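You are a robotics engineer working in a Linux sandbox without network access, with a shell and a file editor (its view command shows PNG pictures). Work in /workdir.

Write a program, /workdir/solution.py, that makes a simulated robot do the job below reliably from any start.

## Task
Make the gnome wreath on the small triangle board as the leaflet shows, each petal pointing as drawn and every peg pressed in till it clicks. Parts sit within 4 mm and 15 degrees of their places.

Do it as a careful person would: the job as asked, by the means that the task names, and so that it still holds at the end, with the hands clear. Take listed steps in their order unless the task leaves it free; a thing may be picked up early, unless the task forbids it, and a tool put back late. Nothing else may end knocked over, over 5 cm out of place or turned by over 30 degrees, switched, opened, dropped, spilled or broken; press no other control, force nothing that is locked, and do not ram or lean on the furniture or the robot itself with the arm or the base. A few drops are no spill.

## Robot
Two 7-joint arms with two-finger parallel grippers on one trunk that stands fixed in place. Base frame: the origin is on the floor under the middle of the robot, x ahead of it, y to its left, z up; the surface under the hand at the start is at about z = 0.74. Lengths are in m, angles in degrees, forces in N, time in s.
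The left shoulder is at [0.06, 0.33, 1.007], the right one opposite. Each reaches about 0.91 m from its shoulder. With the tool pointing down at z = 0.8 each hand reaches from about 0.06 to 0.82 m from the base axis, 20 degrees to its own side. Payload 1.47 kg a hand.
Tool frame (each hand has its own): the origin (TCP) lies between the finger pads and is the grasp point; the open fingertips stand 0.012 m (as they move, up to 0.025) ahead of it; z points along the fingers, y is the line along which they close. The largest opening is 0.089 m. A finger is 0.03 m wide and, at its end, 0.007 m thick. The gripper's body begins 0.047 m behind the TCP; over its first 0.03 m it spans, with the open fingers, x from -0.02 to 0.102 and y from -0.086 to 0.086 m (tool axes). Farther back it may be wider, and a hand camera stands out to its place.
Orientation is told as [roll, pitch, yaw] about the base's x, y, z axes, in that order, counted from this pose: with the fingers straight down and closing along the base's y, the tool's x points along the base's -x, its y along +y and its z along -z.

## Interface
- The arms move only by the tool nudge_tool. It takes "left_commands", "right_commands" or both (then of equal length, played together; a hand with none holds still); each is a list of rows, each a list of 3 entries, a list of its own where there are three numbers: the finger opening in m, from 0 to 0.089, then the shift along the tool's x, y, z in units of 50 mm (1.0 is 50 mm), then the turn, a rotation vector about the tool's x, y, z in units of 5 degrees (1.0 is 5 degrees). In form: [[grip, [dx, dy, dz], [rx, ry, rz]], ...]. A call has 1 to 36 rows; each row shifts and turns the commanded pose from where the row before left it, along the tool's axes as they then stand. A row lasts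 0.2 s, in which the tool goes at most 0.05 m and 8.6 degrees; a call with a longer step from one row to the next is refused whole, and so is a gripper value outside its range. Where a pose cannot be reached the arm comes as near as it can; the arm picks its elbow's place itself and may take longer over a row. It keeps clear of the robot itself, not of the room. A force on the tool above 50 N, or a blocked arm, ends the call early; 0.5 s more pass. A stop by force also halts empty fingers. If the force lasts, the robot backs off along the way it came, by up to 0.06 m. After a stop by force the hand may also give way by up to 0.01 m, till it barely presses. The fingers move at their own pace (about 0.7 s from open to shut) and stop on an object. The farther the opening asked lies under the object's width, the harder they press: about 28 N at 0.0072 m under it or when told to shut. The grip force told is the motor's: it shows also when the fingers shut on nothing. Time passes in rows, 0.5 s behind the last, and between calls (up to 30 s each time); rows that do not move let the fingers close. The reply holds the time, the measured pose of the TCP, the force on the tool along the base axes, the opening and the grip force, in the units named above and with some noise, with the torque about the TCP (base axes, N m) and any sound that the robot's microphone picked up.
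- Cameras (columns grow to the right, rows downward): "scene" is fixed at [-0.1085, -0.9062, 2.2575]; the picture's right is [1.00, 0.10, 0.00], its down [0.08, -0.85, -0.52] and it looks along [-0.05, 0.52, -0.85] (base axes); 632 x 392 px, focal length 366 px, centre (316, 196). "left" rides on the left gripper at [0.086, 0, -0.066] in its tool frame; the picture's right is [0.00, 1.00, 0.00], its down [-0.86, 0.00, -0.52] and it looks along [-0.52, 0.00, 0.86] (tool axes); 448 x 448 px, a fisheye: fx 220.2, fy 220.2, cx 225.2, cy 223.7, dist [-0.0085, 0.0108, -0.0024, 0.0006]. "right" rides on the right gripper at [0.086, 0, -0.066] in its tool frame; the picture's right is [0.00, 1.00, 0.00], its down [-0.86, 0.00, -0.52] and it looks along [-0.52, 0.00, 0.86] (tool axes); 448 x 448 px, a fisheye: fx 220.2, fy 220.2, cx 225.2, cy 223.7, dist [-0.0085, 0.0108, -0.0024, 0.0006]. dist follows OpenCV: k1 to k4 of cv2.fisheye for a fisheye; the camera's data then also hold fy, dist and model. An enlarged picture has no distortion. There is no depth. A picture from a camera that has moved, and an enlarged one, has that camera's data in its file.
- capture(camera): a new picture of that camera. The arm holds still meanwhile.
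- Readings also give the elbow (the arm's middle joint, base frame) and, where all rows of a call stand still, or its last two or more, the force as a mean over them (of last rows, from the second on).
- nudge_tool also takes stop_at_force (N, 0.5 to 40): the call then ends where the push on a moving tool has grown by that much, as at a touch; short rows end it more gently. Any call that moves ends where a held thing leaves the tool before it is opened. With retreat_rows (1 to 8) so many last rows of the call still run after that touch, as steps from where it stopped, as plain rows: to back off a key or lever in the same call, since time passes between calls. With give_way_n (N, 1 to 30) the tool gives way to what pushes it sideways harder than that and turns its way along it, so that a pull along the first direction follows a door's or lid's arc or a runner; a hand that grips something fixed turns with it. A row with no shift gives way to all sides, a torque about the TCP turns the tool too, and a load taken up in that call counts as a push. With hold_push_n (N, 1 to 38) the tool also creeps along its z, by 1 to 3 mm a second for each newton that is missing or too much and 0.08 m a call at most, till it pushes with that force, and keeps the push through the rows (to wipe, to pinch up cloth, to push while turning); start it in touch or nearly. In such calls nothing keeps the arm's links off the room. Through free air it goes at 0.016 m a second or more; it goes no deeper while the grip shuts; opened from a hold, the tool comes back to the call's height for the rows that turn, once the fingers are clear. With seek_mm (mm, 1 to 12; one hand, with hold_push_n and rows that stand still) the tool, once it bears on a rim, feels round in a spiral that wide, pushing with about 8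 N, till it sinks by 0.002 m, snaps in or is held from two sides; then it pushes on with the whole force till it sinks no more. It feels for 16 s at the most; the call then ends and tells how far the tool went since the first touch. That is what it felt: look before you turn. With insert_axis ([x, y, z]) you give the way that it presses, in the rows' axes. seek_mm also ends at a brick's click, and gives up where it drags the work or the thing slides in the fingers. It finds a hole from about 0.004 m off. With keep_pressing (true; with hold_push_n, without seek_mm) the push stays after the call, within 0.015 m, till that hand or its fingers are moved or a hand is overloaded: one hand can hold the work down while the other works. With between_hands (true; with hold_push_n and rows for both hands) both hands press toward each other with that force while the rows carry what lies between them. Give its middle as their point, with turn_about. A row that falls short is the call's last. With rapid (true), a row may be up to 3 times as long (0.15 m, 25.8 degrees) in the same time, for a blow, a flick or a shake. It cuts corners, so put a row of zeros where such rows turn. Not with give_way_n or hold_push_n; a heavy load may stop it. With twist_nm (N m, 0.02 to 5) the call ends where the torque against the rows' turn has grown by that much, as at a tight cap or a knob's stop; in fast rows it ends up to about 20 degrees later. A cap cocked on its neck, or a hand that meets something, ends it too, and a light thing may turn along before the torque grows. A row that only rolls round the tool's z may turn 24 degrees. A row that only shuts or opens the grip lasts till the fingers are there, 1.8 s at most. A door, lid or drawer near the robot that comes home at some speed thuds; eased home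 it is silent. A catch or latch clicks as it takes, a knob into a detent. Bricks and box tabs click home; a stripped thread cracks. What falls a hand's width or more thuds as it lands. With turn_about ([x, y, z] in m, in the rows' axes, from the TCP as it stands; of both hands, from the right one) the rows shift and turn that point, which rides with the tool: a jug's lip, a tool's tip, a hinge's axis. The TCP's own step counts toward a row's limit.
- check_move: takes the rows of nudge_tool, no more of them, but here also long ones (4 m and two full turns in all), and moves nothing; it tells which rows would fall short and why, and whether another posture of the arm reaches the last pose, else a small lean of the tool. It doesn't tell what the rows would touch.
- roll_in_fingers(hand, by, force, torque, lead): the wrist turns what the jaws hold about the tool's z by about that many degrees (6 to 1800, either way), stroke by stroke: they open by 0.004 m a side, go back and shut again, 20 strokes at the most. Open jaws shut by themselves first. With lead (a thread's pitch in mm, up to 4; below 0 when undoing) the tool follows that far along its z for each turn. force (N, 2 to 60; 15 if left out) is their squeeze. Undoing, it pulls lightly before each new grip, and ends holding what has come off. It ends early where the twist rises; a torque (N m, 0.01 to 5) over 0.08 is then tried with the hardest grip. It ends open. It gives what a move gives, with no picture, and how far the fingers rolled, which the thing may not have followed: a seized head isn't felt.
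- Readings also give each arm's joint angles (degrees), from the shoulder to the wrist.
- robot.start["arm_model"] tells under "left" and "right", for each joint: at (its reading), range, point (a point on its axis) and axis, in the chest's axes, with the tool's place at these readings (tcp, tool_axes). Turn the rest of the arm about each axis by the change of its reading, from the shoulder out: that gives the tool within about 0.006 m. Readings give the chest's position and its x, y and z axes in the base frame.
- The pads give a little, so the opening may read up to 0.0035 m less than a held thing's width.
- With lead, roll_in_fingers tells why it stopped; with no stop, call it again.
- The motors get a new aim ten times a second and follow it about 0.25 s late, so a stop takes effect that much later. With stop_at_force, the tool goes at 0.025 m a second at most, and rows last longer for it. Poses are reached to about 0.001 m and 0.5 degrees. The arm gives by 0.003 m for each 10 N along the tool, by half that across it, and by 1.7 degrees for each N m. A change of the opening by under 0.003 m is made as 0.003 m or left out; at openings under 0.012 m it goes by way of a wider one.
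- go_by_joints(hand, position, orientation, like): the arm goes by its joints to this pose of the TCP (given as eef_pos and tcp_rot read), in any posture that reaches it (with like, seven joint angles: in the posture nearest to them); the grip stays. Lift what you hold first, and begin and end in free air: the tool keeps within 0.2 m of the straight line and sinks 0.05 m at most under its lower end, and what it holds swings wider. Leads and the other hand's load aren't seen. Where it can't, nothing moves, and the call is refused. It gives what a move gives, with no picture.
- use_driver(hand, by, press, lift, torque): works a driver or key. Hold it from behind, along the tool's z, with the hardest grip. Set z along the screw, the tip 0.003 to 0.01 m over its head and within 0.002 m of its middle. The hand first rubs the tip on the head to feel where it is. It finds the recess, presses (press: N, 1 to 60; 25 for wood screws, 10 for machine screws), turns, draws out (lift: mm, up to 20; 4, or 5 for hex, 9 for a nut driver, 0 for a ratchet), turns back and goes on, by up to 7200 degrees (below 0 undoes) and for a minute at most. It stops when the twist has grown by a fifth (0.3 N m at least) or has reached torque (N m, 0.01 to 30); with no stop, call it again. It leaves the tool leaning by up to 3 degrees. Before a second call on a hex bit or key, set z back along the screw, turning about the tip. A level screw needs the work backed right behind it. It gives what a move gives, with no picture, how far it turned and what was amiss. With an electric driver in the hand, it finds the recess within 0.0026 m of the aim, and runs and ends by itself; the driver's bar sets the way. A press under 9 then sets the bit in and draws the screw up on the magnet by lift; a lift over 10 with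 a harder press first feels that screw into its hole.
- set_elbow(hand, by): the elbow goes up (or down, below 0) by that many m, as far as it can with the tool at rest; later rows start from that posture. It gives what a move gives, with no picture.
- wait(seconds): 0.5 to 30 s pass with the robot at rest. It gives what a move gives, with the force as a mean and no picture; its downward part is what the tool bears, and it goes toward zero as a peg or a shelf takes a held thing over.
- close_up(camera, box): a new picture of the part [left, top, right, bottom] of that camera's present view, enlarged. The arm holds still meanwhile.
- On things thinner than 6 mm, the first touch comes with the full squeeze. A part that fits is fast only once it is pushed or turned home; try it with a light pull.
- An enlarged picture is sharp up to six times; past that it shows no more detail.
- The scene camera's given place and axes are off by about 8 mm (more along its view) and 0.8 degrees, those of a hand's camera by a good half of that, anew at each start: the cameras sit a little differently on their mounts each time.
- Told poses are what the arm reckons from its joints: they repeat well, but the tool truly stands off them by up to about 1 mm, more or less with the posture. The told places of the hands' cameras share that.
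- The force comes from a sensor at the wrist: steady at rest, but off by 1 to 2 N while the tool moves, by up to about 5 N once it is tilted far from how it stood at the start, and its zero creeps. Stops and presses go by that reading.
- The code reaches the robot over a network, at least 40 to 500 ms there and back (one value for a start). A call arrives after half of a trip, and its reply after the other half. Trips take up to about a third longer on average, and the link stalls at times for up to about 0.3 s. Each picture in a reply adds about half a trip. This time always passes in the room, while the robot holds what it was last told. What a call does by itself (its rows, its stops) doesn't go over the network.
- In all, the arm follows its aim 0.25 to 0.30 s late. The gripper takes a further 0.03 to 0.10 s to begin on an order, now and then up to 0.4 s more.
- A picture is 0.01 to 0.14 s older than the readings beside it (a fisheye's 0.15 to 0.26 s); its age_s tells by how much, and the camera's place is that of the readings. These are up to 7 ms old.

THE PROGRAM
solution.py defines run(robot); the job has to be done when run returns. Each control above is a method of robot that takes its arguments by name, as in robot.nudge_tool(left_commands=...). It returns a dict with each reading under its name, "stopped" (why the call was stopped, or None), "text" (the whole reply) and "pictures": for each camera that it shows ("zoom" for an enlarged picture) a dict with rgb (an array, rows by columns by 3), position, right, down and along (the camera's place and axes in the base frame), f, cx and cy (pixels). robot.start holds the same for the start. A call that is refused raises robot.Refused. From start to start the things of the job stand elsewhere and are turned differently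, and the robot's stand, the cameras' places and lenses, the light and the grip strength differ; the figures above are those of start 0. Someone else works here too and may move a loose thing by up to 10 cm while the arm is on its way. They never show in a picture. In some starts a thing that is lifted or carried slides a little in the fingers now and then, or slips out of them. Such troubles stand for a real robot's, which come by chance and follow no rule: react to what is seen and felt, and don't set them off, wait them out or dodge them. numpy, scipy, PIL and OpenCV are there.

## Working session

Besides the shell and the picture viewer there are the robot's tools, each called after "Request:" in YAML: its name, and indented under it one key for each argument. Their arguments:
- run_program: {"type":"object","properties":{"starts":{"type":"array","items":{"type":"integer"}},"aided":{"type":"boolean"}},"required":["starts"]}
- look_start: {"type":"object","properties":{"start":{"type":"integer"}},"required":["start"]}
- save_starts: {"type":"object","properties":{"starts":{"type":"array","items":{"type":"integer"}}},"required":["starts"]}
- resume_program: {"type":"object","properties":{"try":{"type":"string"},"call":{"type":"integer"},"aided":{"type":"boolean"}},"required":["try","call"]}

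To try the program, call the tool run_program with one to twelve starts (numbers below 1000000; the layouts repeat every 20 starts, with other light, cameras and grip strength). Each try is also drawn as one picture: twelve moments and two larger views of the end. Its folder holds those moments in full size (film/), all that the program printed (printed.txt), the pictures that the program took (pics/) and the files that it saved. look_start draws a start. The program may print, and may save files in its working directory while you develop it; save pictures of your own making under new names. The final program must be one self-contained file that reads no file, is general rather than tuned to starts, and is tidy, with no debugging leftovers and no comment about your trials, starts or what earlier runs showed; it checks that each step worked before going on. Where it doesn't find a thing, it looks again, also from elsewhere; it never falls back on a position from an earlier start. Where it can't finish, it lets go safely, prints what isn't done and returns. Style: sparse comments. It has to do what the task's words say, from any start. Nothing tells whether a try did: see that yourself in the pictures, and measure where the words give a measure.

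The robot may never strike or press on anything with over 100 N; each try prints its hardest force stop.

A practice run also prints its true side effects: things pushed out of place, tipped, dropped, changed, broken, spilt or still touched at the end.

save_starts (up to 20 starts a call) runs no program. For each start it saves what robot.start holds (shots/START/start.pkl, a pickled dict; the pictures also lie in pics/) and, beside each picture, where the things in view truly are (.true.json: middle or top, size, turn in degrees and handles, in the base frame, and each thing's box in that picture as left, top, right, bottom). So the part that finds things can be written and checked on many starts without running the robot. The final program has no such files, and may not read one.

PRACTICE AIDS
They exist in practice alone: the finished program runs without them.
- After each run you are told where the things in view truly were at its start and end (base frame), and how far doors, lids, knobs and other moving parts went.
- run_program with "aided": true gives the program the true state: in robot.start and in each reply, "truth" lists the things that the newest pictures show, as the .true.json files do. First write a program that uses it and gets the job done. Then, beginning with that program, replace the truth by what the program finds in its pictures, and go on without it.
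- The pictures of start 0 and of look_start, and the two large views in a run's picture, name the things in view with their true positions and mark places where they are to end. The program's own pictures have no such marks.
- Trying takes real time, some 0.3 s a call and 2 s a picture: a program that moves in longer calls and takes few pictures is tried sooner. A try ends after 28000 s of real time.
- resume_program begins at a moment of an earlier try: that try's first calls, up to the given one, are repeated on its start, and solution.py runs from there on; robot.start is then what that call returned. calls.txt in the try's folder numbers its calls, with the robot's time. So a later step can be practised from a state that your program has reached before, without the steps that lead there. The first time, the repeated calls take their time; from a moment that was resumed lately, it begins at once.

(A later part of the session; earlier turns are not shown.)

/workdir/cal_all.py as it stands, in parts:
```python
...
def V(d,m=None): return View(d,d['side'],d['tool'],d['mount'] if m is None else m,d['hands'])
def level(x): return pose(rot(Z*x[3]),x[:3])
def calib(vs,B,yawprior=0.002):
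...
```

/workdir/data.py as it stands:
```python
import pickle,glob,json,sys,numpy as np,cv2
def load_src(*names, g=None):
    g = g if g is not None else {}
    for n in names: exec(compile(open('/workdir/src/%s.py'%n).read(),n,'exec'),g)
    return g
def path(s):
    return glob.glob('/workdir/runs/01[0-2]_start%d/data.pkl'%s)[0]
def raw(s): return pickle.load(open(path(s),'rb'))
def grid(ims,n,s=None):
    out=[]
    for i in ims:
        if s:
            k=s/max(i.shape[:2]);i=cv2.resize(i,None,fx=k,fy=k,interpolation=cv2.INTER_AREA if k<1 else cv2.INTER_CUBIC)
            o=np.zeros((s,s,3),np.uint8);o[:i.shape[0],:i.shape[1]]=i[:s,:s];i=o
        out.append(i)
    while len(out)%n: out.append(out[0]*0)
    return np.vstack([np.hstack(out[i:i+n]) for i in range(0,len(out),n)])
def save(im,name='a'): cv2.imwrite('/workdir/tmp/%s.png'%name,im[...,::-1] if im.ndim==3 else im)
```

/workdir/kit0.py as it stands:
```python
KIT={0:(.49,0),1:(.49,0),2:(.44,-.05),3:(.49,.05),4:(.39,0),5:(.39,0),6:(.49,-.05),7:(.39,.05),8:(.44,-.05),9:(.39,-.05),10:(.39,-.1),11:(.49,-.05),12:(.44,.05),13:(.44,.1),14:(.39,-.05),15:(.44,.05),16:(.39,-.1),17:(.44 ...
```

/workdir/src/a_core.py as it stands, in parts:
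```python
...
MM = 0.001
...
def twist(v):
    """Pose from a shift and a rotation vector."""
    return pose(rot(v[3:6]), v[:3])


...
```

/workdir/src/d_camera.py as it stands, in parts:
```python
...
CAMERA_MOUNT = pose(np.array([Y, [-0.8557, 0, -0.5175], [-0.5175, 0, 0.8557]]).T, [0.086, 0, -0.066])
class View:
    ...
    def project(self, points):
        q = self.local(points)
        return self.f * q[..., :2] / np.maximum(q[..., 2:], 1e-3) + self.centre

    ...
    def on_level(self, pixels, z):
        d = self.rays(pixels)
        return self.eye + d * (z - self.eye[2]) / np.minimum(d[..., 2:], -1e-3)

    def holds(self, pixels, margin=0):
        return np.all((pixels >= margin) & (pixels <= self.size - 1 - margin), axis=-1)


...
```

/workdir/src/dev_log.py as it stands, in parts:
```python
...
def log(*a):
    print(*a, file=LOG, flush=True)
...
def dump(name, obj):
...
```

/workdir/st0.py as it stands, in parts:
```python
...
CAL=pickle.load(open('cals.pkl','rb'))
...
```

Request:
run_program:
  starts: [1,2,4,6,9,12,13,15,17,18,19,10]

```text
start 1: the program ran to its end; ended at 199 s after 121 calls; force stops 0; side effects: none; picture: runs/014_start1/film.png
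truly, at the start (base frame, m): white peg petal middle [0.355, -0.3, 0.782], turned -90.0 degrees; white peg petal middle [0.409, -0.3, 0.782], turned -90.0 degrees; white peg petal middle [0.463, -0.3, 0.782], turned -90.0 degrees; white peg petal middle [0.517, -0.3, 0.782], turned -90.0 degrees; white peg petal middle [0.571, -0.3, 0.782], turned -90.0 degrees; white peg petal middle [0.694, -0.328, 0.743], turned -39.0 degrees; white peg petal middle [0.382, -0.407, 0.782], turned -90.0 degrees; white peg petal middle [0.436, -0.407, 0.782], turned -90.0 degrees; white peg petal middle [0.49, -0.407, 0.782], turned -90.0 degrees; white peg petal middle [0.544, -0.407, 0.782], turned -90.0 degrees; white peg petal middle [0.598, -0.407, 0.782], turned -90.0 degrees; red peg petal middle [0.37, 0.37, 0.782], turned -90.0 degrees; red peg petal middle [0.43, 0.37, 0.782], turned -90.0 degrees; red peg petal middle [0.49, 0.37, 0.782], turned -90.0 degrees; red peg petal middle [0.55, 0.37, 0.782], turned -90.0 degrees; red peg petal middle [0.61, 0.37, 0.782], turned -90.0 degrees
truly, at the end (base frame, m): white peg petal middle [0.355, -0.3, 0.782], turned -90.0 degrees; white peg petal middle [0.409, -0.3, 0.782], turned -90.0 degrees; white peg petal middle [0.463, -0.3, 0.782], turned -90.0 degrees; white peg petal middle [0.517, -0.3, 0.782], turned -90.0 degrees; white peg petal middle [0.571, -0.3, 0.782], turned -90.0 degrees; white peg petal middle [0.694, -0.328, 0.743], turned -39.0 degrees; white peg petal middle [0.382, -0.407, 0.782], turned -90.0 degrees; white peg petal middle [0.436, -0.407, 0.782], turned -90.0 degrees; white peg petal middle [0.49, -0.407, 0.782], turned -90.0 degrees; white peg petal middle [0.544, -0.407, 0.782], turned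 -90.0 degrees; white peg petal middle [0.598, -0.407, 0.782], turned -90.0 degrees; red peg petal middle [0.37, 0.37, 0.782], turned -90.0 degrees; red peg petal middle [0.43, 0.37, 0.782], turned -90.0 degrees; red peg petal middle [0.49, 0.37, 0.782], turned -90.0 degrees; red peg petal middle [0.55, 0.37, 0.782], turned -90.0 degrees; red peg petal middle [0.61, 0.37, 0.782], turned -90.0 degrees

start 2: the program ran to its end; ended at 168 s after 145 calls; force stops 0; side effects: none; picture: runs/014_start2/film.png
truly, at the start (base frame, m): white peg petal middle [0.305, -0.35, 0.782], turned -90.0 degrees; white peg petal middle [0.359, -0.35, 0.782], turned -90.0 degrees; white peg petal middle [0.413, -0.35, 0.782], turned -90.0 degrees; white peg petal middle [0.548, -0.258, 0.768], turned -2.0 degrees; white peg petal middle [0.462, -0.268, 0.768], turned 177.0 degrees; white peg petal middle [0.627, -0.342, 0.765], turned -176.0 degrees; white peg petal middle [0.332, -0.457, 0.782], turned -90.0 degrees; white peg petal middle [0.386, -0.457, 0.782], turned -90.0 degrees; white peg petal middle [0.44, -0.457, 0.782], turned -90.0 degrees; white peg petal middle [0.494, -0.457, 0.782], turned -90.0 degrees; white peg petal middle [0.548, -0.457, 0.782], turned -90.0 degrees; red peg petal middle [0.301, 0.374, 0.768], turned -46.0 degrees; red peg petal middle [0.38, 0.32, 0.782], turned -90.0 degrees; red peg petal middle [0.44, 0.32, 0.782], turned -90.0 degrees; red peg petal middle [0.5, 0.32, 0.782], turned -90.0 degrees; red peg petal middle [0.599, 0.335, 0.763], turned -132.0 degrees
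truly, at the end (base frame, m): white peg petal middle [0.305, -0.35, 0.782], turned -90.0 degrees; white peg petal middle [0.359, -0.35, 0.782], turned -90.0 degrees; white peg petal middle [0.413, -0.35, 0.782], turned -90.0 degrees; white peg petal middle [0.548, -0.258, 0.768], turned -2.0 degrees; white peg petal middle [0.462, -0.268, 0.768], turned 177.0 degrees; white peg petal middle [0.627, -0.342, 0.765], turned -176.0 degrees; white peg petal middle [0.332, -0.457, 0.782], turned -90.0 degrees; white peg petal middle [0.386, -0.457, 0.782], turned -90.0 degrees; white peg petal middle [0.44, -0.457, 0.782], turned -90.0 degrees; white peg petal middle [0.494, -0.457, 0.782], turned -90.0 degrees; white peg petal middle [0.548, -0.457, 0.782], turned -90.0 degrees; red peg petal middle [0.301, 0.374, 0.768], turned -46.0 degrees; red peg petal middle [0.38, 0.32, 0.782], turned -90.0 degrees; red peg petal middle [0.44, 0.32, 0.782], turned -90.0 degrees; red peg petal middle [0.5, 0.32, 0.782], turned -90.0 degrees; red peg petal middle [0.599, 0.335, 0.763], turned -132.0 degrees

start 4: the program ran to its end; ended at 166 s after 157 calls; force stops 0; side effects: none; picture: runs/014_start4/film.png
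truly, at the start (base frame, m): white peg petal middle [0.255, -0.3, 0.782], turned -90.0 degrees; white peg petal middle [0.309, -0.3, 0.782], turned -90.0 degrees; white peg petal middle [0.599, -0.399, 0.759], turned -114.0 degrees; white peg petal middle [0.417, -0.3, 0.782], turned -90.0 degrees; white peg petal middle [0.471, -0.3, 0.782], turned -90.0 degrees; white peg petal middle [0.579, -0.251, 0.761], turned 148.0 degrees; white peg petal middle [0.282, -0.407, 0.782], turned -90.0 degrees; white peg petal middle [0.336, -0.407, 0.782], turned -90.0 degrees; white peg petal middle [0.39, -0.407, 0.782], turned -90.0 degrees; white peg petal middle [0.444, -0.407, 0.782], turned -90.0 degrees; white peg petal middle [0.498, -0.407, 0.782], turned -90.0 degrees; red peg petal middle [0.27, 0.37, 0.782], turned -90.0 degrees; red peg petal middle [0.33, 0.37, 0.782], turned -90.0 degrees; red peg petal middle [0.39, 0.37, 0.782], turned -90.0 degrees; red peg petal middle [0.45, 0.37, 0.782], turned -90.0 degrees; red peg petal middle [0.581, 0.403, 0.757], turned 67.0 degrees
truly, at the end (base frame, m): white peg petal middle [0.255, -0.3, 0.782], turned -90.0 degrees; white peg petal middle [0.309, -0.3, 0.782], turned -90.0 degrees; white peg petal middle [0.599, -0.399, 0.759], turned -114.0 degrees; white peg petal middle [0.417, -0.3, 0.782], turned -90.0 degrees; white peg petal middle [0.471, -0.3, 0.782], turned -90.0 degrees; white peg petal middle [0.579, -0.251, 0.761], turned 148.0 degrees; white peg petal middle [0.282, -0.407, 0.782], turned -90.0 degrees; white peg petal middle [0.336, -0.407, 0.782], turned -90.0 degrees; white peg petal middle [0.39, -0.407, 0.782], turned -90.0 degrees; white peg petal middle [0.444, -0.407, 0.782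], turned -90.0 degrees; white peg petal middle [0.498, -0.407, 0.782], turned -90.0 degrees; red peg petal middle [0.27, 0.37, 0.782], turned -90.0 degrees; red peg petal middle [0.33, 0.37, 0.782], turned -90.0 degrees; red peg petal middle [0.39, 0.37, 0.782], turned -90.0 degrees; red peg petal middle [0.45, 0.37, 0.782], turned -90.0 degrees; red peg petal middle [0.581, 0.403, 0.757], turned 67.0 degrees

start 6: the program ran to its end; ended at 153 s after 121 calls; force stops 0; side effects: none; picture: runs/014_start6/film.png
truly, at the start (base frame, m): white peg petal middle [0.355, -0.35, 0.782], turned -90.0 degrees; white peg petal middle [0.409, -0.35, 0.782], turned -90.0 degrees; white peg petal middle [0.463, -0.35, 0.782], turned -90.0 degrees; white peg petal middle [0.517, -0.35, 0.782], turned -90.0 degrees; white peg petal middle [0.529, -0.261, 0.768], turned 13.0 degrees; white peg petal middle [0.625, -0.35, 0.782], turned -90.0 degrees; white peg petal middle [0.382, -0.457, 0.782], turned -90.0 degrees; white peg petal middle [0.436, -0.457, 0.782], turned -90.0 degrees; white peg petal middle [0.49, -0.457, 0.782], turned -90.0 degrees; white peg petal middle [0.544, -0.457, 0.782], turned -90.0 degrees; white peg petal middle [0.66, -0.448, 0.761], turned 172.0 degrees; red peg petal middle [0.37, 0.32, 0.782], turned -90.0 degrees; red peg petal middle [0.43, 0.32, 0.782], turned -90.0 degrees; red peg petal middle [0.49, 0.32, 0.782], turned -90.0 degrees; red peg petal middle [0.55, 0.32, 0.782], turned -90.0 degrees; red peg petal middle [0.709, 0.285, 0.744], turned -130.0 degrees
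truly, at the end (base frame, m): white peg petal middle [0.355, -0.35, 0.782], turned -90.0 degrees; white peg petal middle [0.409, -0.35, 0.782], turned -90.0 degrees; white peg petal middle [0.463, -0.35, 0.782], turned -90.0 degrees; white peg petal middle [0.517, -0.35, 0.782], turned -90.0 degrees; white peg petal middle [0.529, -0.261, 0.768], turned 13.0 degrees; white peg petal middle [0.625, -0.35, 0.782], turned -90.0 degrees; white peg petal middle [0.382, -0.457, 0.782], turned -90.0 degrees; white peg petal middle [0.436, -0.457, 0.782], turned -90.0 degrees; white peg petal middle [0.49, -0.457, 0.782], turned -90.0 degrees; white peg petal middle [0.544, -0.457, 0.782], turned -90.0 degrees; white peg petal middle [0.66, -0.448, 0.761], turned 172.0 degrees; red peg petal middle [0.37, 0.32, 0.782], turned -90.0 degrees; red peg petal middle [0.43, 0.32, 0.782], turned -90.0 degrees; red peg petal middle [0.49, 0.32, 0.782], turned -90.0 degrees; red peg petal middle [0.55, 0.32, 0.782], turned -90.0 degrees; red peg petal middle [0.709, 0.285, 0.744], turned -130.0 degrees

start 9: the program ran to its end; ended at 187 s after 145 calls; force stops 0; side effects: none; picture: runs/014_start9/film.png
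truly, at the start (base frame, m): white peg petal middle [0.255, -0.35, 0.782], turned -90.0 degrees; white peg petal middle [0.307, -0.257, 0.768], turned -171.0 degrees; white peg petal middle [0.363, -0.35, 0.782], turned -90.0 degrees; white peg petal middle [0.417, -0.35, 0.782], turned -90.0 degrees; white peg petal middle [0.471, -0.35, 0.782], turned -90.0 degrees; white peg petal middle [0.525, -0.35, 0.782], turned -90.0 degrees; white peg petal middle [0.282, -0.457, 0.782], turned -90.0 degrees; white peg petal middle [0.336, -0.457, 0.782], turned -90.0 degrees; white peg petal middle [0.39, -0.457, 0.782], turned -90.0 degrees; white peg petal middle [0.444, -0.457, 0.782], turned -90.0 degrees; white peg petal middle [0.575, -0.451, 0.757], turned -81.0 degrees; red peg petal middle [0.281, 0.375, 0.768], turned -58.0 degrees; red peg petal middle [0.33, 0.32, 0.782], turned -90.0 degrees; red peg petal middle [0.39, 0.32, 0.782], turned -90.0 degrees; red peg petal middle [0.448, 0.33, 0.781], turned 98.0 degrees; red peg petal middle [0.52, 0.36, 0.768], turned 179.0 degrees
truly, at the end (base frame, m): white peg petal middle [0.255, -0.35, 0.782], turned -90.0 degrees; white peg petal middle [0.307, -0.257, 0.768], turned -171.0 degrees; white peg petal middle [0.363, -0.35, 0.782], turned -90.0 degrees; white peg petal middle [0.417, -0.35, 0.782], turned -90.0 degrees; white peg petal middle [0.471, -0.35, 0.782], turned -90.0 degrees; white peg petal middle [0.525, -0.35, 0.782], turned -90.0 degrees; white peg petal middle [0.282, -0.457, 0.782], turned -90.0 degrees; white peg petal middle [0.336, -0.457, 0.782], turned -90.0 degrees; white peg petal middle [0.39, -0.457, 0.782], turned -90.0 degrees; white peg petal middle [0.444, -0.457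, 0.782], turned -90.0 degrees; white peg petal middle [0.575, -0.451, 0.757], turned -81.0 degrees; red peg petal middle [0.281, 0.375, 0.768], turned -58.0 degrees; red peg petal middle [0.33, 0.32, 0.782], turned -90.0 degrees; red peg petal middle [0.39, 0.32, 0.782], turned -90.0 degrees; red peg petal middle [0.448, 0.33, 0.781], turned 98.0 degrees; red peg petal middle [0.52, 0.36, 0.768], turned 179.0 degrees

start 12: the program ran to its end; ended at 190 s after 133 calls; force stops 0; side effects: none; picture: runs/014_start12/film.png
truly, at the start (base frame, m): white peg petal middle [0.305, -0.25, 0.782], turned -90.0 degrees; white peg petal middle [0.359, -0.25, 0.782], turned -90.0 degrees; white peg petal middle [0.413, -0.25, 0.782], turned -90.0 degrees; white peg petal middle [0.433, -0.153, 0.768], turned -167.0 degrees; white peg petal middle [0.521, -0.25, 0.782], turned -90.0 degrees; white peg petal middle [0.654, -0.358, 0.757], turned 65.0 degrees; white peg petal middle [0.332, -0.357, 0.782], turned -90.0 degrees; white peg petal middle [0.386, -0.357, 0.782], turned -90.0 degrees; white peg petal middle [0.44, -0.357, 0.782], turned -90.0 degrees; white peg petal middle [0.494, -0.357, 0.782], turned -90.0 degrees; white peg petal middle [0.548, -0.357, 0.782], turned -90.0 degrees; red peg petal middle [0.32, 0.42, 0.782], turned -90.0 degrees; red peg petal middle [0.38, 0.42, 0.782], turned -90.0 degrees; red peg petal middle [0.44, 0.42, 0.782], turned -90.0 degrees; red peg petal middle [0.5, 0.42, 0.782], turned -90.0 degrees; red peg petal middle [0.604, 0.423, 0.761], turned -40.0 degrees
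truly, at the end (base frame, m): white peg petal middle [0.305, -0.25, 0.782], turned -90.0 degrees; white peg petal middle [0.359, -0.25, 0.782], turned -90.0 degrees; white peg petal middle [0.413, -0.25, 0.782], turned -90.0 degrees; white peg petal middle [0.433, -0.153, 0.768], turned -167.0 degrees; white peg petal middle [0.521, -0.25, 0.782], turned -90.0 degrees; white peg petal middle [0.654, -0.358, 0.757], turned 65.0 degrees; white peg petal middle [0.332, -0.357, 0.782], turned -90.0 degrees; white peg petal middle [0.386, -0.357, 0.782], turned -90.0 degrees; white peg petal middle [0.44, -0.357, 0.782], turned -90.0 degrees; white peg petal middle [0.494, -0.357, 0.782], turned -90.0 degrees; white peg petal middle [0.548, -0.357, 0.782], turned -90.0 degrees; red peg petal middle [0.32, 0.42, 0.782], turned -90.0 degrees; red peg petal middle [0.38, 0.42, 0.782], turned -90.0 degrees; red peg petal middle [0.44, 0.42, 0.782], turned -90.0 degrees; red peg petal middle [0.5, 0.42, 0.782], turned -90.0 degrees; red peg petal middle [0.604, 0.423, 0.761], turned -40.0 degrees

start 13: the program ran to its end; ended at 234 s after 157 calls; force stops 0; side effects: none; picture: runs/014_start13/film.png
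truly, at the start (base frame, m): white peg petal middle [0.305, -0.2, 0.782], turned -90.0 degrees; white peg petal middle [0.359, -0.2, 0.782], turned -90.0 degrees; white peg petal middle [0.413, -0.2, 0.782], turned -90.0 degrees; white peg petal middle [0.621, -0.298, 0.761], turned -135.0 degrees; white peg petal middle [0.521, -0.2, 0.782], turned -90.0 degrees; white peg petal middle [0.634, -0.188, 0.761], turned 172.0 degrees; white peg petal middle [0.332, -0.307, 0.782], turned -90.0 degrees; white peg petal middle [0.386, -0.307, 0.782], turned -90.0 degrees; white peg petal middle [0.372, -0.112, 0.768], turned 175.0 degrees; white peg petal middle [0.494, -0.307, 0.782], turned -90.0 degrees; white peg petal middle [0.548, -0.307, 0.782], turned -90.0 degrees; red peg petal middle [0.275, 0.464, 0.759], turned 113.0 degrees; red peg petal middle [0.38, 0.47, 0.782], turned -90.0 degrees; red peg petal middle [0.44, 0.47, 0.782], turned -90.0 degrees; red peg petal middle [0.5, 0.47, 0.782], turned -90.0 degrees; red peg petal middle [0.614, 0.445, 0.754], turned 123.0 degrees
truly, at the end (base frame, m): white peg petal middle [0.305, -0.2, 0.782], turned -90.0 degrees; white peg petal middle [0.359, -0.2, 0.782], turned -90.0 degrees; white peg petal middle [0.413, -0.2, 0.782], turned -90.0 degrees; white peg petal middle [0.621, -0.298, 0.761], turned -135.0 degrees; white peg petal middle [0.521, -0.2, 0.782], turned -90.0 degrees; white peg petal middle [0.634, -0.188, 0.761], turned 172.0 degrees; white peg petal middle [0.332, -0.307, 0.782], turned -90.0 degrees; white peg petal middle [0.386, -0.307, 0.782], turned -90.0 degrees; white peg petal middle [0.372, -0.112, 0.768], turned 175.0 degrees; white peg petal middle [0.494, -0.307, 0.782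], turned -90.0 degrees; white peg petal middle [0.548, -0.307, 0.782], turned -90.0 degrees; red peg petal middle [0.275, 0.464, 0.759], turned 113.0 degrees; red peg petal middle [0.38, 0.47, 0.782], turned -90.0 degrees; red peg petal middle [0.44, 0.47, 0.782], turned -90.0 degrees; red peg petal middle [0.5, 0.47, 0.782], turned -90.0 degrees; red peg petal middle [0.614, 0.445, 0.754], turned 123.0 degrees

start 15: the program ran to its end; ended at 183 s after 169 calls; force stops 0; side effects: none; picture: runs/014_start15/film.png
truly, at the start (base frame, m): white peg petal middle [0.305, -0.25, 0.782], turned -90.0 degrees; white peg petal middle [0.359, -0.25, 0.782], turned -90.0 degrees; white peg petal middle [0.358, -0.152, 0.768], turned -165.0 degrees; white peg petal middle [0.438, -0.221, 0.773], turned -103.0 degrees; white peg petal middle [0.516, -0.168, 0.768], turned 0.0 degrees; white peg petal middle [0.619, -0.278, 0.759], turned 57.0 degrees; white peg petal middle [0.262, -0.33, 0.763], turned -143.0 degrees; white peg petal middle [0.386, -0.357, 0.782], turned -90.0 degrees; white peg petal middle [0.44, -0.357, 0.782], turned -90.0 degrees; white peg petal middle [0.505, -0.273, 0.768], turned 32.0 degrees; white peg petal middle [0.548, -0.357, 0.782], turned -90.0 degrees; red peg petal middle [0.32, 0.42, 0.782], turned -90.0 degrees; red peg petal middle [0.38, 0.42, 0.782], turned -90.0 degrees; red peg petal middle [0.44, 0.42, 0.782], turned -90.0 degrees; red peg petal middle [0.5, 0.42, 0.782], turned -90.0 degrees; red peg petal middle [0.565, 0.444, 0.768], turned 119.0 degrees
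truly, at the end (base frame, m): white peg petal middle [0.305, -0.25, 0.782], turned -90.0 degrees; white peg petal middle [0.359, -0.25, 0.782], turned -90.0 degrees; white peg petal middle [0.358, -0.152, 0.768], turned -165.0 degrees; white peg petal middle [0.438, -0.221, 0.773], turned -103.0 degrees; white peg petal middle [0.516, -0.168, 0.768], turned 0.0 degrees; white peg petal middle [0.619, -0.278, 0.759], turned 57.0 degrees; white peg petal middle [0.262, -0.33, 0.763], turned -143.0 degrees; white peg petal middle [0.386, -0.357, 0.782], turned -90.0 degrees; white peg petal middle [0.44, -0.357, 0.782], turned -90.0 degrees; white peg petal middle [0.505, -0.273, 0.768], turned 32.0 degrees; white peg petal middle [0.548, -0.357, 0.782], turned -90.0 degrees; red peg petal middle [0.32, 0.42, 0.782], turned -90.0 degrees; red peg petal middle [0.38, 0.42, 0.782], turned -90.0 degrees; red peg petal middle [0.44, 0.42, 0.782], turned -90.0 degrees; red peg petal middle [0.5, 0.42, 0.782], turned -90.0 degrees; red peg petal middle [0.565, 0.444, 0.768], turned 119.0 degrees

start 17: the program ran to its end; ended at 201 s after 169 calls; force stops 0; side effects: none; picture: runs/014_start17/film.png
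truly, at the start (base frame, m): white peg petal middle [0.291, -0.175, 0.768], turned -95.0 degrees; white peg petal middle [0.359, -0.25, 0.782], turned -90.0 degrees; white peg petal middle [0.413, -0.25, 0.782], turned -90.0 degrees; white peg petal middle [0.467, -0.25, 0.782], turned -90.0 degrees; white peg petal middle [0.576, -0.232, 0.77], turned 2.0 degrees; white peg petal middle [0.517, -0.165, 0.768], turned 16.0 degrees; white peg petal middle [0.396, -0.157, 0.768], turned 176.0 degrees; white peg petal middle [0.386, -0.357, 0.782], turned -90.0 degrees; white peg petal middle [0.44, -0.357, 0.782], turned -90.0 degrees; white peg petal middle [0.494, -0.357, 0.782], turned -90.0 degrees; white peg petal middle [0.623, -0.32, 0.761], turned 167.0 degrees; red peg petal middle [0.295, 0.497, 0.761], turned 121.0 degrees; red peg petal middle [0.38, 0.42, 0.782], turned -90.0 degrees; red peg petal middle [0.44, 0.42, 0.782], turned -90.0 degrees; red peg petal middle [0.5, 0.42, 0.782], turned -90.0 degrees; red peg petal middle [0.597, 0.412, 0.749], turned 102.0 degrees
truly, at the end (base frame, m): white peg petal middle [0.291, -0.175, 0.768], turned -95.0 degrees; white peg petal middle [0.359, -0.25, 0.782], turned -90.0 degrees; white peg petal middle [0.413, -0.25, 0.782], turned -90.0 degrees; white peg petal middle [0.467, -0.25, 0.782], turned -90.0 degrees; white peg petal middle [0.576, -0.232, 0.77], turned 2.0 degrees; white peg petal middle [0.517, -0.165, 0.768], turned 16.0 degrees; white peg petal middle [0.396, -0.157, 0.768], turned 176.0 degrees; white peg petal middle [0.386, -0.357, 0.782], turned -90.0 degrees; white peg petal middle [0.44, -0.357, 0.782], turned -90.0 degrees; white peg petal middle [0.494, -0.357, 0.782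], turned -90.0 degrees; white peg petal middle [0.623, -0.32, 0.761], turned 167.0 degrees; red peg petal middle [0.295, 0.497, 0.761], turned 121.0 degrees; red peg petal middle [0.38, 0.42, 0.782], turned -90.0 degrees; red peg petal middle [0.44, 0.42, 0.782], turned -90.0 degrees; red peg petal middle [0.5, 0.42, 0.782], turned -90.0 degrees; red peg petal middle [0.597, 0.412, 0.749], turned 102.0 degrees

start 18: the program ran to its end; ended at 193 s after 157 calls; force stops 0; side effects: none; picture: runs/014_start18/film.png
truly, at the start (base frame, m): white peg petal middle [0.255, -0.4, 0.782], turned -90.0 degrees; white peg petal middle [0.309, -0.4, 0.782], turned -90.0 degrees; white peg petal middle [0.363, -0.4, 0.782], turned -90.0 degrees; white peg petal middle [0.438, -0.32, 0.753], turned -27.0 degrees; white peg petal middle [0.343, -0.307, 0.768], turned 177.0 degrees; white peg petal middle [0.581, -0.465, 0.757], turned -101.0 degrees; white peg petal middle [0.282, -0.507, 0.782], turned -90.0 degrees; white peg petal middle [0.336, -0.507, 0.782], turned -90.0 degrees; white peg petal middle [0.39, -0.507, 0.782], turned -90.0 degrees; white peg petal middle [0.444, -0.507, 0.782], turned -90.0 degrees; white peg petal middle [0.498, -0.427, 0.753], turned 31.0 degrees; red peg petal middle [0.27, 0.27, 0.782], turned -90.0 degrees; red peg petal middle [0.33, 0.27, 0.782], turned -90.0 degrees; red peg petal middle [0.39, 0.27, 0.782], turned -90.0 degrees; red peg petal middle [0.45, 0.27, 0.782], turned -90.0 degrees; red peg petal middle [0.543, 0.271, 0.768], turned -111.0 degrees
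truly, at the end (base frame, m): white peg petal middle [0.255, -0.4, 0.782], turned -90.0 degrees; white peg petal middle [0.309, -0.4, 0.782], turned -90.0 degrees; white peg petal middle [0.363, -0.4, 0.782], turned -90.0 degrees; white peg petal middle [0.438, -0.32, 0.753], turned -27.0 degrees; white peg petal middle [0.343, -0.307, 0.768], turned 177.0 degrees; white peg petal middle [0.581, -0.465, 0.757], turned -101.0 degrees; white peg petal middle [0.282, -0.507, 0.782], turned -90.0 degrees; white peg petal middle [0.336, -0.507, 0.782], turned -90.0 degrees; white peg petal middle [0.39, -0.507, 0.782], turned -90.0 degrees; white peg petal middle [0.444, -0.507, 0.782], turned -90.0 degrees; white peg petal middle [0.498, -0.427, 0.753], turned 31.0 degrees; red peg petal middle [0.27, 0.27, 0.782], turned -90.0 degrees; red peg petal middle [0.33, 0.27, 0.782], turned -90.0 degrees; red peg petal middle [0.39, 0.27, 0.782], turned -90.0 degrees; red peg petal middle [0.45, 0.27, 0.782], turned -90.0 degrees; red peg petal middle [0.543, 0.271, 0.768], turned -111.0 degrees

start 19: the program ran to its end; ended at 157 s after 145 calls; force stops 0; side effects: none; picture: runs/014_start19/film.png
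truly, at the start (base frame, m): white peg petal middle [0.445, -0.259, 0.768], turned -178.0 degrees; white peg petal middle [0.459, -0.35, 0.782], turned -90.0 degrees; white peg petal middle [0.513, -0.35, 0.782], turned -90.0 degrees; white peg petal middle [0.567, -0.35, 0.782], turned -90.0 degrees; white peg petal middle [0.628, -0.252, 0.768], turned -167.0 degrees; white peg petal middle [0.716, -0.369, 0.76], turned 66.0 degrees; white peg petal middle [0.432, -0.457, 0.782], turned -90.0 degrees; white peg petal middle [0.486, -0.457, 0.782], turned -90.0 degrees; white peg petal middle [0.54, -0.457, 0.782], turned -90.0 degrees; white peg petal middle [0.594, -0.457, 0.782], turned -90.0 degrees; white peg petal middle [0.648, -0.457, 0.782], turned -90.0 degrees; red peg petal middle [0.42, 0.32, 0.782], turned -90.0 degrees; red peg petal middle [0.48, 0.32, 0.782], turned -90.0 degrees; red peg petal middle [0.54, 0.32, 0.782], turned -90.0 degrees; red peg petal middle [0.6, 0.32, 0.782], turned -90.0 degrees; red peg petal middle [0.674, 0.304, 0.771], turned 166.0 degrees
truly, at the end (base frame, m): white peg petal middle [0.445, -0.259, 0.768], turned -178.0 degrees; white peg petal middle [0.459, -0.35, 0.782], turned -90.0 degrees; white peg petal middle [0.513, -0.35, 0.782], turned -90.0 degrees; white peg petal middle [0.567, -0.35, 0.782], turned -90.0 degrees; white peg petal middle [0.628, -0.252, 0.768], turned -167.0 degrees; white peg petal middle [0.716, -0.369, 0.76], turned 66.0 degrees; white peg petal middle [0.432, -0.457, 0.782], turned -90.0 degrees; white peg petal middle [0.486, -0.457, 0.782], turned -90.0 degrees; white peg petal middle [0.54, -0.457, 0.782], turned -90.0 degrees; white peg petal middle [0.594, -0.457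, 0.782], turned -90.0 degrees; white peg petal middle [0.648, -0.457, 0.782], turned -90.0 degrees; red peg petal middle [0.42, 0.32, 0.782], turned -90.0 degrees; red peg petal middle [0.48, 0.32, 0.782], turned -90.0 degrees; red peg petal middle [0.54, 0.32, 0.782], turned -90.0 degrees; red peg petal middle [0.6, 0.32, 0.782], turned -90.0 degrees; red peg petal middle [0.674, 0.304, 0.771], turned 166.0 degrees

start 10: the program ran to its end; ended at 164 s after 145 calls; force stops 0; side effects: none; picture: runs/014_start10/film.png
truly, at the start (base frame, m): white peg petal middle [0.255, -0.4, 0.782], turned -90.0 degrees; white peg petal middle [0.309, -0.4, 0.782], turned -90.0 degrees; white peg petal middle [0.363, -0.4, 0.782], turned -90.0 degrees; white peg petal middle [0.33, -0.311, 0.769], turned 164.0 degrees; white peg petal middle [0.471, -0.4, 0.782], turned -90.0 degrees; white peg petal middle [0.547, -0.33, 0.761], turned 143.0 degrees; white peg petal middle [0.282, -0.507, 0.782], turned -90.0 degrees; white peg petal middle [0.336, -0.507, 0.782], turned -90.0 degrees; white peg petal middle [0.39, -0.507, 0.782], turned -90.0 degrees; white peg petal middle [0.444, -0.507, 0.782], turned -90.0 degrees; white peg petal middle [0.555, -0.496, 0.768], turned -28.0 degrees; red peg petal middle [0.27, 0.27, 0.782], turned -90.0 degrees; red peg petal middle [0.33, 0.27, 0.782], turned -90.0 degrees; red peg petal middle [0.39, 0.27, 0.782], turned -90.0 degrees; red peg petal middle [0.45, 0.27, 0.782], turned -90.0 degrees; red peg petal middle [0.609, 0.261, 0.743], turned -113.0 degrees
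truly, at the end (base frame, m): white peg petal middle [0.255, -0.4, 0.782], turned -90.0 degrees; white peg petal middle [0.309, -0.4, 0.782], turned -90.0 degrees; white peg petal middle [0.363, -0.4, 0.782], turned -90.0 degrees; white peg petal middle [0.33, -0.311, 0.769], turned 164.0 degrees; white peg petal middle [0.471, -0.4, 0.782], turned -90.0 degrees; white peg petal middle [0.547, -0.33, 0.761], turned 143.0 degrees; white peg petal middle [0.282, -0.507, 0.782], turned -90.0 degrees; white peg petal middle [0.336, -0.507, 0.782], turned -90.0 degrees; white peg petal middle [0.39, -0.507, 0.782], turned -90.0 degrees; white peg petal middle [0.444, -0.507, 0.782], turned -90.0 degrees; white peg petal middle [0.555, -0.496, 0.768], turned -28.0 degrees; red peg petal middle [0.27, 0.27, 0.782], turned -90.0 degrees; red peg petal middle [0.33, 0.27, 0.782], turned -90.0 degrees; red peg petal middle [0.39, 0.27, 0.782], turned -90.0 degrees; red peg petal middle [0.45, 0.27, 0.782], turned -90.0 degrees; red peg petal middle [0.609, 0.261, 0.743], turned -113.0 degrees
```

```bash
cd /workdir; grep -c "out of reach" runs/014*/log.txt | tr '\n' ' '
cat > data2.py <<'EOF'
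from cal_all import *
import os,time
S2=[1,2,4,6,9,10,12,13,15,17,18,19]
def raw2(s): return pickle.load(open('/workdir/runs/014_start%d/data.pkl'%s,'rb'))
if not os.path.exists('cals2.pkl'):
    R={}
    for s in S2:
        d=raw2(s)
        for side in('left','right'):
            r,O=calib([V(c) for c in d['cal']+d['survey'] if c['side']==side],d['board'],10);R[s,side]=r
            print(s,side,sum([len(o[0]) for o in O]),'rms %.2f'%np.sqrt(np.mean(r.fun**2)),np.round(r.x*1000,1).tolist())
    pickle.dump({k:(CAMERA_MOUNT@twist(r.x[:6]),level(r.x[6:])) for k,r in R.items()},open('cals2.pkl','wb'))
CAL2=pickle.load(open('cals2.pkl','rb'));CAL=pickle.load(open('cals.pkl','rb'))
def views2(s,ds): return [V(d,CAL2[s,d['side']][0]) for d in ds]
def views(s,ds): return [V(d,CAL[s,d['side']][0]) for d in ds]
EOF
python3 data2.py
```

```text
runs/014_start1/log.txt:0 runs/014_start10/log.txt:0 runs/014_start12/log.txt:0 runs/014_start13/log.txt:0 runs/014_start15/log.txt:0 runs/014_start17/log.txt:0 runs/014_start18/log.txt:0 runs/014_start19/log.txt:0 runs/014_start2/log.txt:0 runs/014_start4/log.txt:0 runs/014_start6/log.txt:0 runs/014_start9/log.txt:0 1 left 169 rms 0.19 [3.2, 3.3, -6.5, 7.6, -5.3, -2.2, 489.4, -2.7, 762.3, 0.9]
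1 right 201 rms 0.16 [-1.1, 0.5, 3.2, 2.1, 5.5, 0.7, 490.1, -2.8, 762.2, 1.2]
2 left 190 rms 0.09 [-4.5, -0.8, -6.3, 1.2, 1.4, -1.5, 440.4, -53.1, 762.3, 1.3]
2 right 158 rms 0.21 [-0.0, -5.4, 7.6, -0.1, 3.2, 6.6, 440.2, -51.9, 761.6, -1.1]
4 left 211 rms 0.13 [0.5, -2.8, -2.5, -1.9, 0.9, -3.2, 389.4, -3.4, 763.0, -0.5]
4 right 200 rms 0.16 [-1.0, -5.0, 6.9, 1.5, -2.5, 1.8, 389.3, -2.1, 762.0, 3.8]
6 left 142 rms 0.21 [-6.7, -0.5, 14.8, -5.2, -12.4, -5.3, 489.2, -52.7, 762.1, 0.4]
6 right 198 rms 0.13 [0.8, 0.4, 4.3, -10.4, 4.4, 1.6, 490.1, -52.9, 762.1, -0.2]
9 left 219 rms 0.23 [-3.9, 3.4, -11.6, -2.3, -1.5, -0.8, 389.2, -52.5, 762.1, -0.4]
9 right 183 rms 0.15 [-2.1, -2.9, 6.6, -6.2, -1.2, 6.6, 389.9, -53.0, 761.8, -0.2]
10 left 239 rms 0.41 [-0.8, 2.4, -1.9, -0.2, -2.3, 9.2, 389.5, -103.3, 762.5, -2.6]
10 right 263 rms 0.18 [5.3, -1.8, -5.6, 3.2, 6.9, 2.0, 390.3, -103.0, 762.0, 0.0]
12 left 195 rms 0.28 [-3.9, -2.7, -4.7, -2.4, -5.7, -7.7, 438.9, 47.3, 762.8, -0.9]
12 right 201 rms 0.12 [-0.1, -1.3, -6.1, 3.8, 0.7, 5.3, 439.8, 47.3, 762.5, 1.3]
13 left 207 rms 0.14 [5.2, 2.0, -1.5, -5.2, -1.6, -3.0, 439.8, 97.0, 761.8, 0.7]
13 right 223 rms 0.15 [-1.6, -1.2, -3.7, 2.3, -7.4, -1.1, 440.2, 97.2, 762.5, -0.2]
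15 left 196 rms 0.20 [-3.4, -1.6, -3.6, 2.0, 3.6, 2.2, 440.5, 46.5, 761.9, 0.0]
15 right 211 rms 0.14 [-5.2, 3.3, -0.6, -2.0, -3.7, 8.0, 440.3, 47.0, 761.9, -0.7]
17 left 201 rms 0.18 [-4.5, 3.6, -4.1, 6.3, 4.6, -10.2, 440.1, 47.4, 761.9, 1.8]
17 right 213 rms 0.24 [5.1, 0.7, -6.9, 10.8, -1.7, -12.1, 440.6, 46.9, 762.5, 0.9]
18 left 228 rms 0.17 [6.6, -3.0, -6.2, 2.6, -9.8, -6.1, 390.2, -102.7, 762.2, 1.4]
18 right 244 rms 0.20 [-2.4, -0.0, -2.3, 1.0, -1.3, -1.0, 390.0, -102.9, 761.9, 0.4]
19 left 158 rms 0.24 [1.8, -1.0, -6.4, 6.9, -8.4, 1.5, 541.3, -52.8, 762.3, 3.9]
19 right 216 rms 0.16 [4.9, -3.5, -6.2, -0.1, -7.2, 1.6, 539.8, -53.1, 761.9, -0.5]
```

```bash
cd /workdir && cat > st1.py <<'EOF'
from data2 import *
def slopes(v, level, cell):
    """Edge directions in the picture as laid on a level plane, and that map's corner."""
    corners = v.on_level(np.array([[0,0],[1,0],[0,1],[1,1]])*(v.size-1), level)[:, :2]
    reach = 1.0*(v.eye[2]-level)
    lo = np.maximum(corners.min(0), v.eye[:2]-reach); hi=np.minimum(corners.max(0), v.eye[:2]+reach)
    n = ((hi-lo)/cell).astype(int)
    P = np.dstack(np.meshgrid(lo[0]+cell*np.arange(n[0]), lo[1]+cell*np.arange(n[1]), [level]))
    u = v.project(P).astype(np.float32)
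    g = np.log(cv2.GaussianBlur(v.rgb.astype(np.float32),(0,0),max(0.7,0.6*cell*v.f/(v.eye[2]-level)))+12)
    g = np.dstack([(g[...,1]+g[...,2])/2, g[...,0]-(g[...,1]+g[...,2])/2])
    w = cv2.remap(g, u[...,0], u[...,1], cv2.INTER_LINEAR, borderMode=cv2.BORDER_REPLICATE)
    d = np.dstack([cv2.Sobel(w,-1,1,0), cv2.Sobel(w,-1,0,1)])/8
    ok = v.holds(u,2) & (np.linalg.norm(P-v.eye,axis=-1) < 1.42*reach)
    d *= (ok/np.sqrt(cv2.GaussianBlur((d*d).sum(2),(0,0),1.2)+(FL*cell/MM)**2))[...,None]
    return d.astype(np.float32), np.dstack([(d*d).sum(2), ok]).astype(np.float32), lo
FL=0.025
def sweep(vs, lo, hi, cell, zs, sig=1.2):
    n = np.ceil((hi-lo)/cell).astype(int)
    maps=[slopes(v,zs[0],cell) for v in vs]
    out=[]
    for z in zs:
        S=np.zeros((n[1],n[0],4),np.float32);E=np.zeros((n[1],n[0],2),np.float32)
        for v,(d,e,o) in zip(vs,maps):
            k=(v.eye[2]-zs[0])/(v.eye[2]-z)
            M=np.c_[k*np.eye(2),(v.eye[:2]+k*(lo-v.eye[:2])-o)/cell]
            S+=cv2.warpAffine(d,M,tuple(n),flags=cv2.INTER_LINEAR|cv2.WARP_INVERSE_MAP)
            E+=cv2.warpAffine(e,M,tuple(n),flags=cv2.INTER_LINEAR|cv2.WARP_INVERSE_MAP)
        N=E[...,1]
        c=(np.einsum('ijk,ijk->ij',S,S)-E[...,0])/(N*(N-1)+4)
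        out.append(cv2.GaussianBlur(c,(0,0),sig))
    return np.array(out)
def colour(c,thr):
    b=c.argmax(0);m=c.max(0)
    return (cv2.applyColorMap((b*255/len(c)).astype(np.uint8),cv2.COLORMAP_TURBO)[...,::-1]*(m>thr)[...,None]).astype(np.uint8)
if __name__=='__main__':
    ims=[]
    for s in (15,6,2):
        d=raw2(s);vs=views2(s,d['survey']);B=CAL2[s,'left'][1]
        zs=np.arange(0.737,0.85,0.0015);t=time.time()
        c=sweep(vs,B[:2,3]-[.26,.56],B[:2,3]+[.36,.56],0.001,zs);print(time.time()-t)
        ims.append(colour(c,0.3))
    save(np.hstack(ims))
EOF
python3 st1.py
```

```text
34.81619167327881
31.684282302856445
25.996975898742676
```

View /workdir/tmp/a.png

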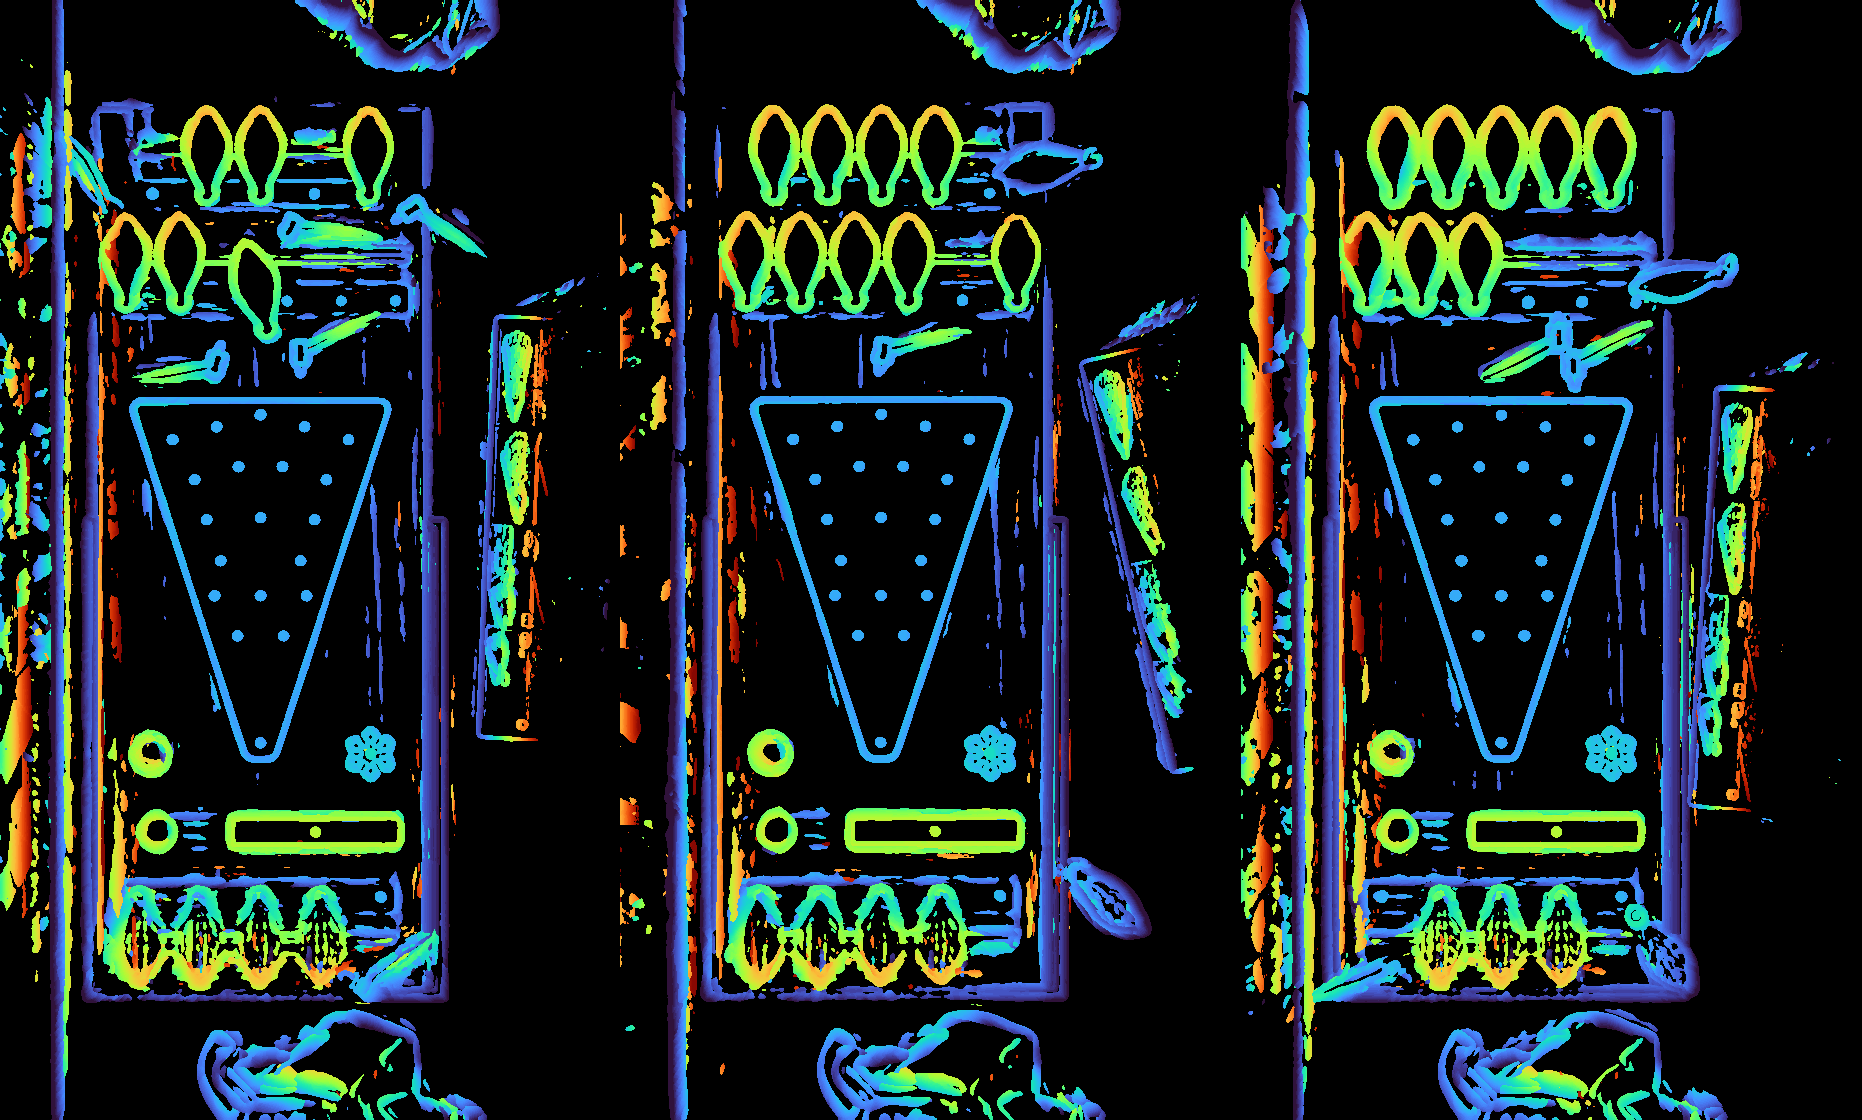

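```bash
cd /workdir && python3 -c "
from data2 import *
ims=[]
def get(d,n): return [c for c in d['close'] if c[0]==n][0][2]
def crop(v,k=.62):
    i=v['rgb'];m=int(224*k);return i[224-m:224+m,224-m:224+m]
for d,n in ((raw(1),'nose'),(raw(4),'pompom'),(raw(13),'flake'),(raw(0),'flake')): ims+=[crop(v) for v in get(d,n)[:3]]
ims+=[v['rgb'] for v in get(raw(1),'brim')[:3]]+[v['rgb'] for v in get(raw(0),'brim')[:3]]+[crop(v) for v in get(raw(0),'pompom')[:3]]+[crop(v) for v in get(raw(0),'nose')[:3]]
save(grid(ims,6,330))
"
```

```text
(no output)
```

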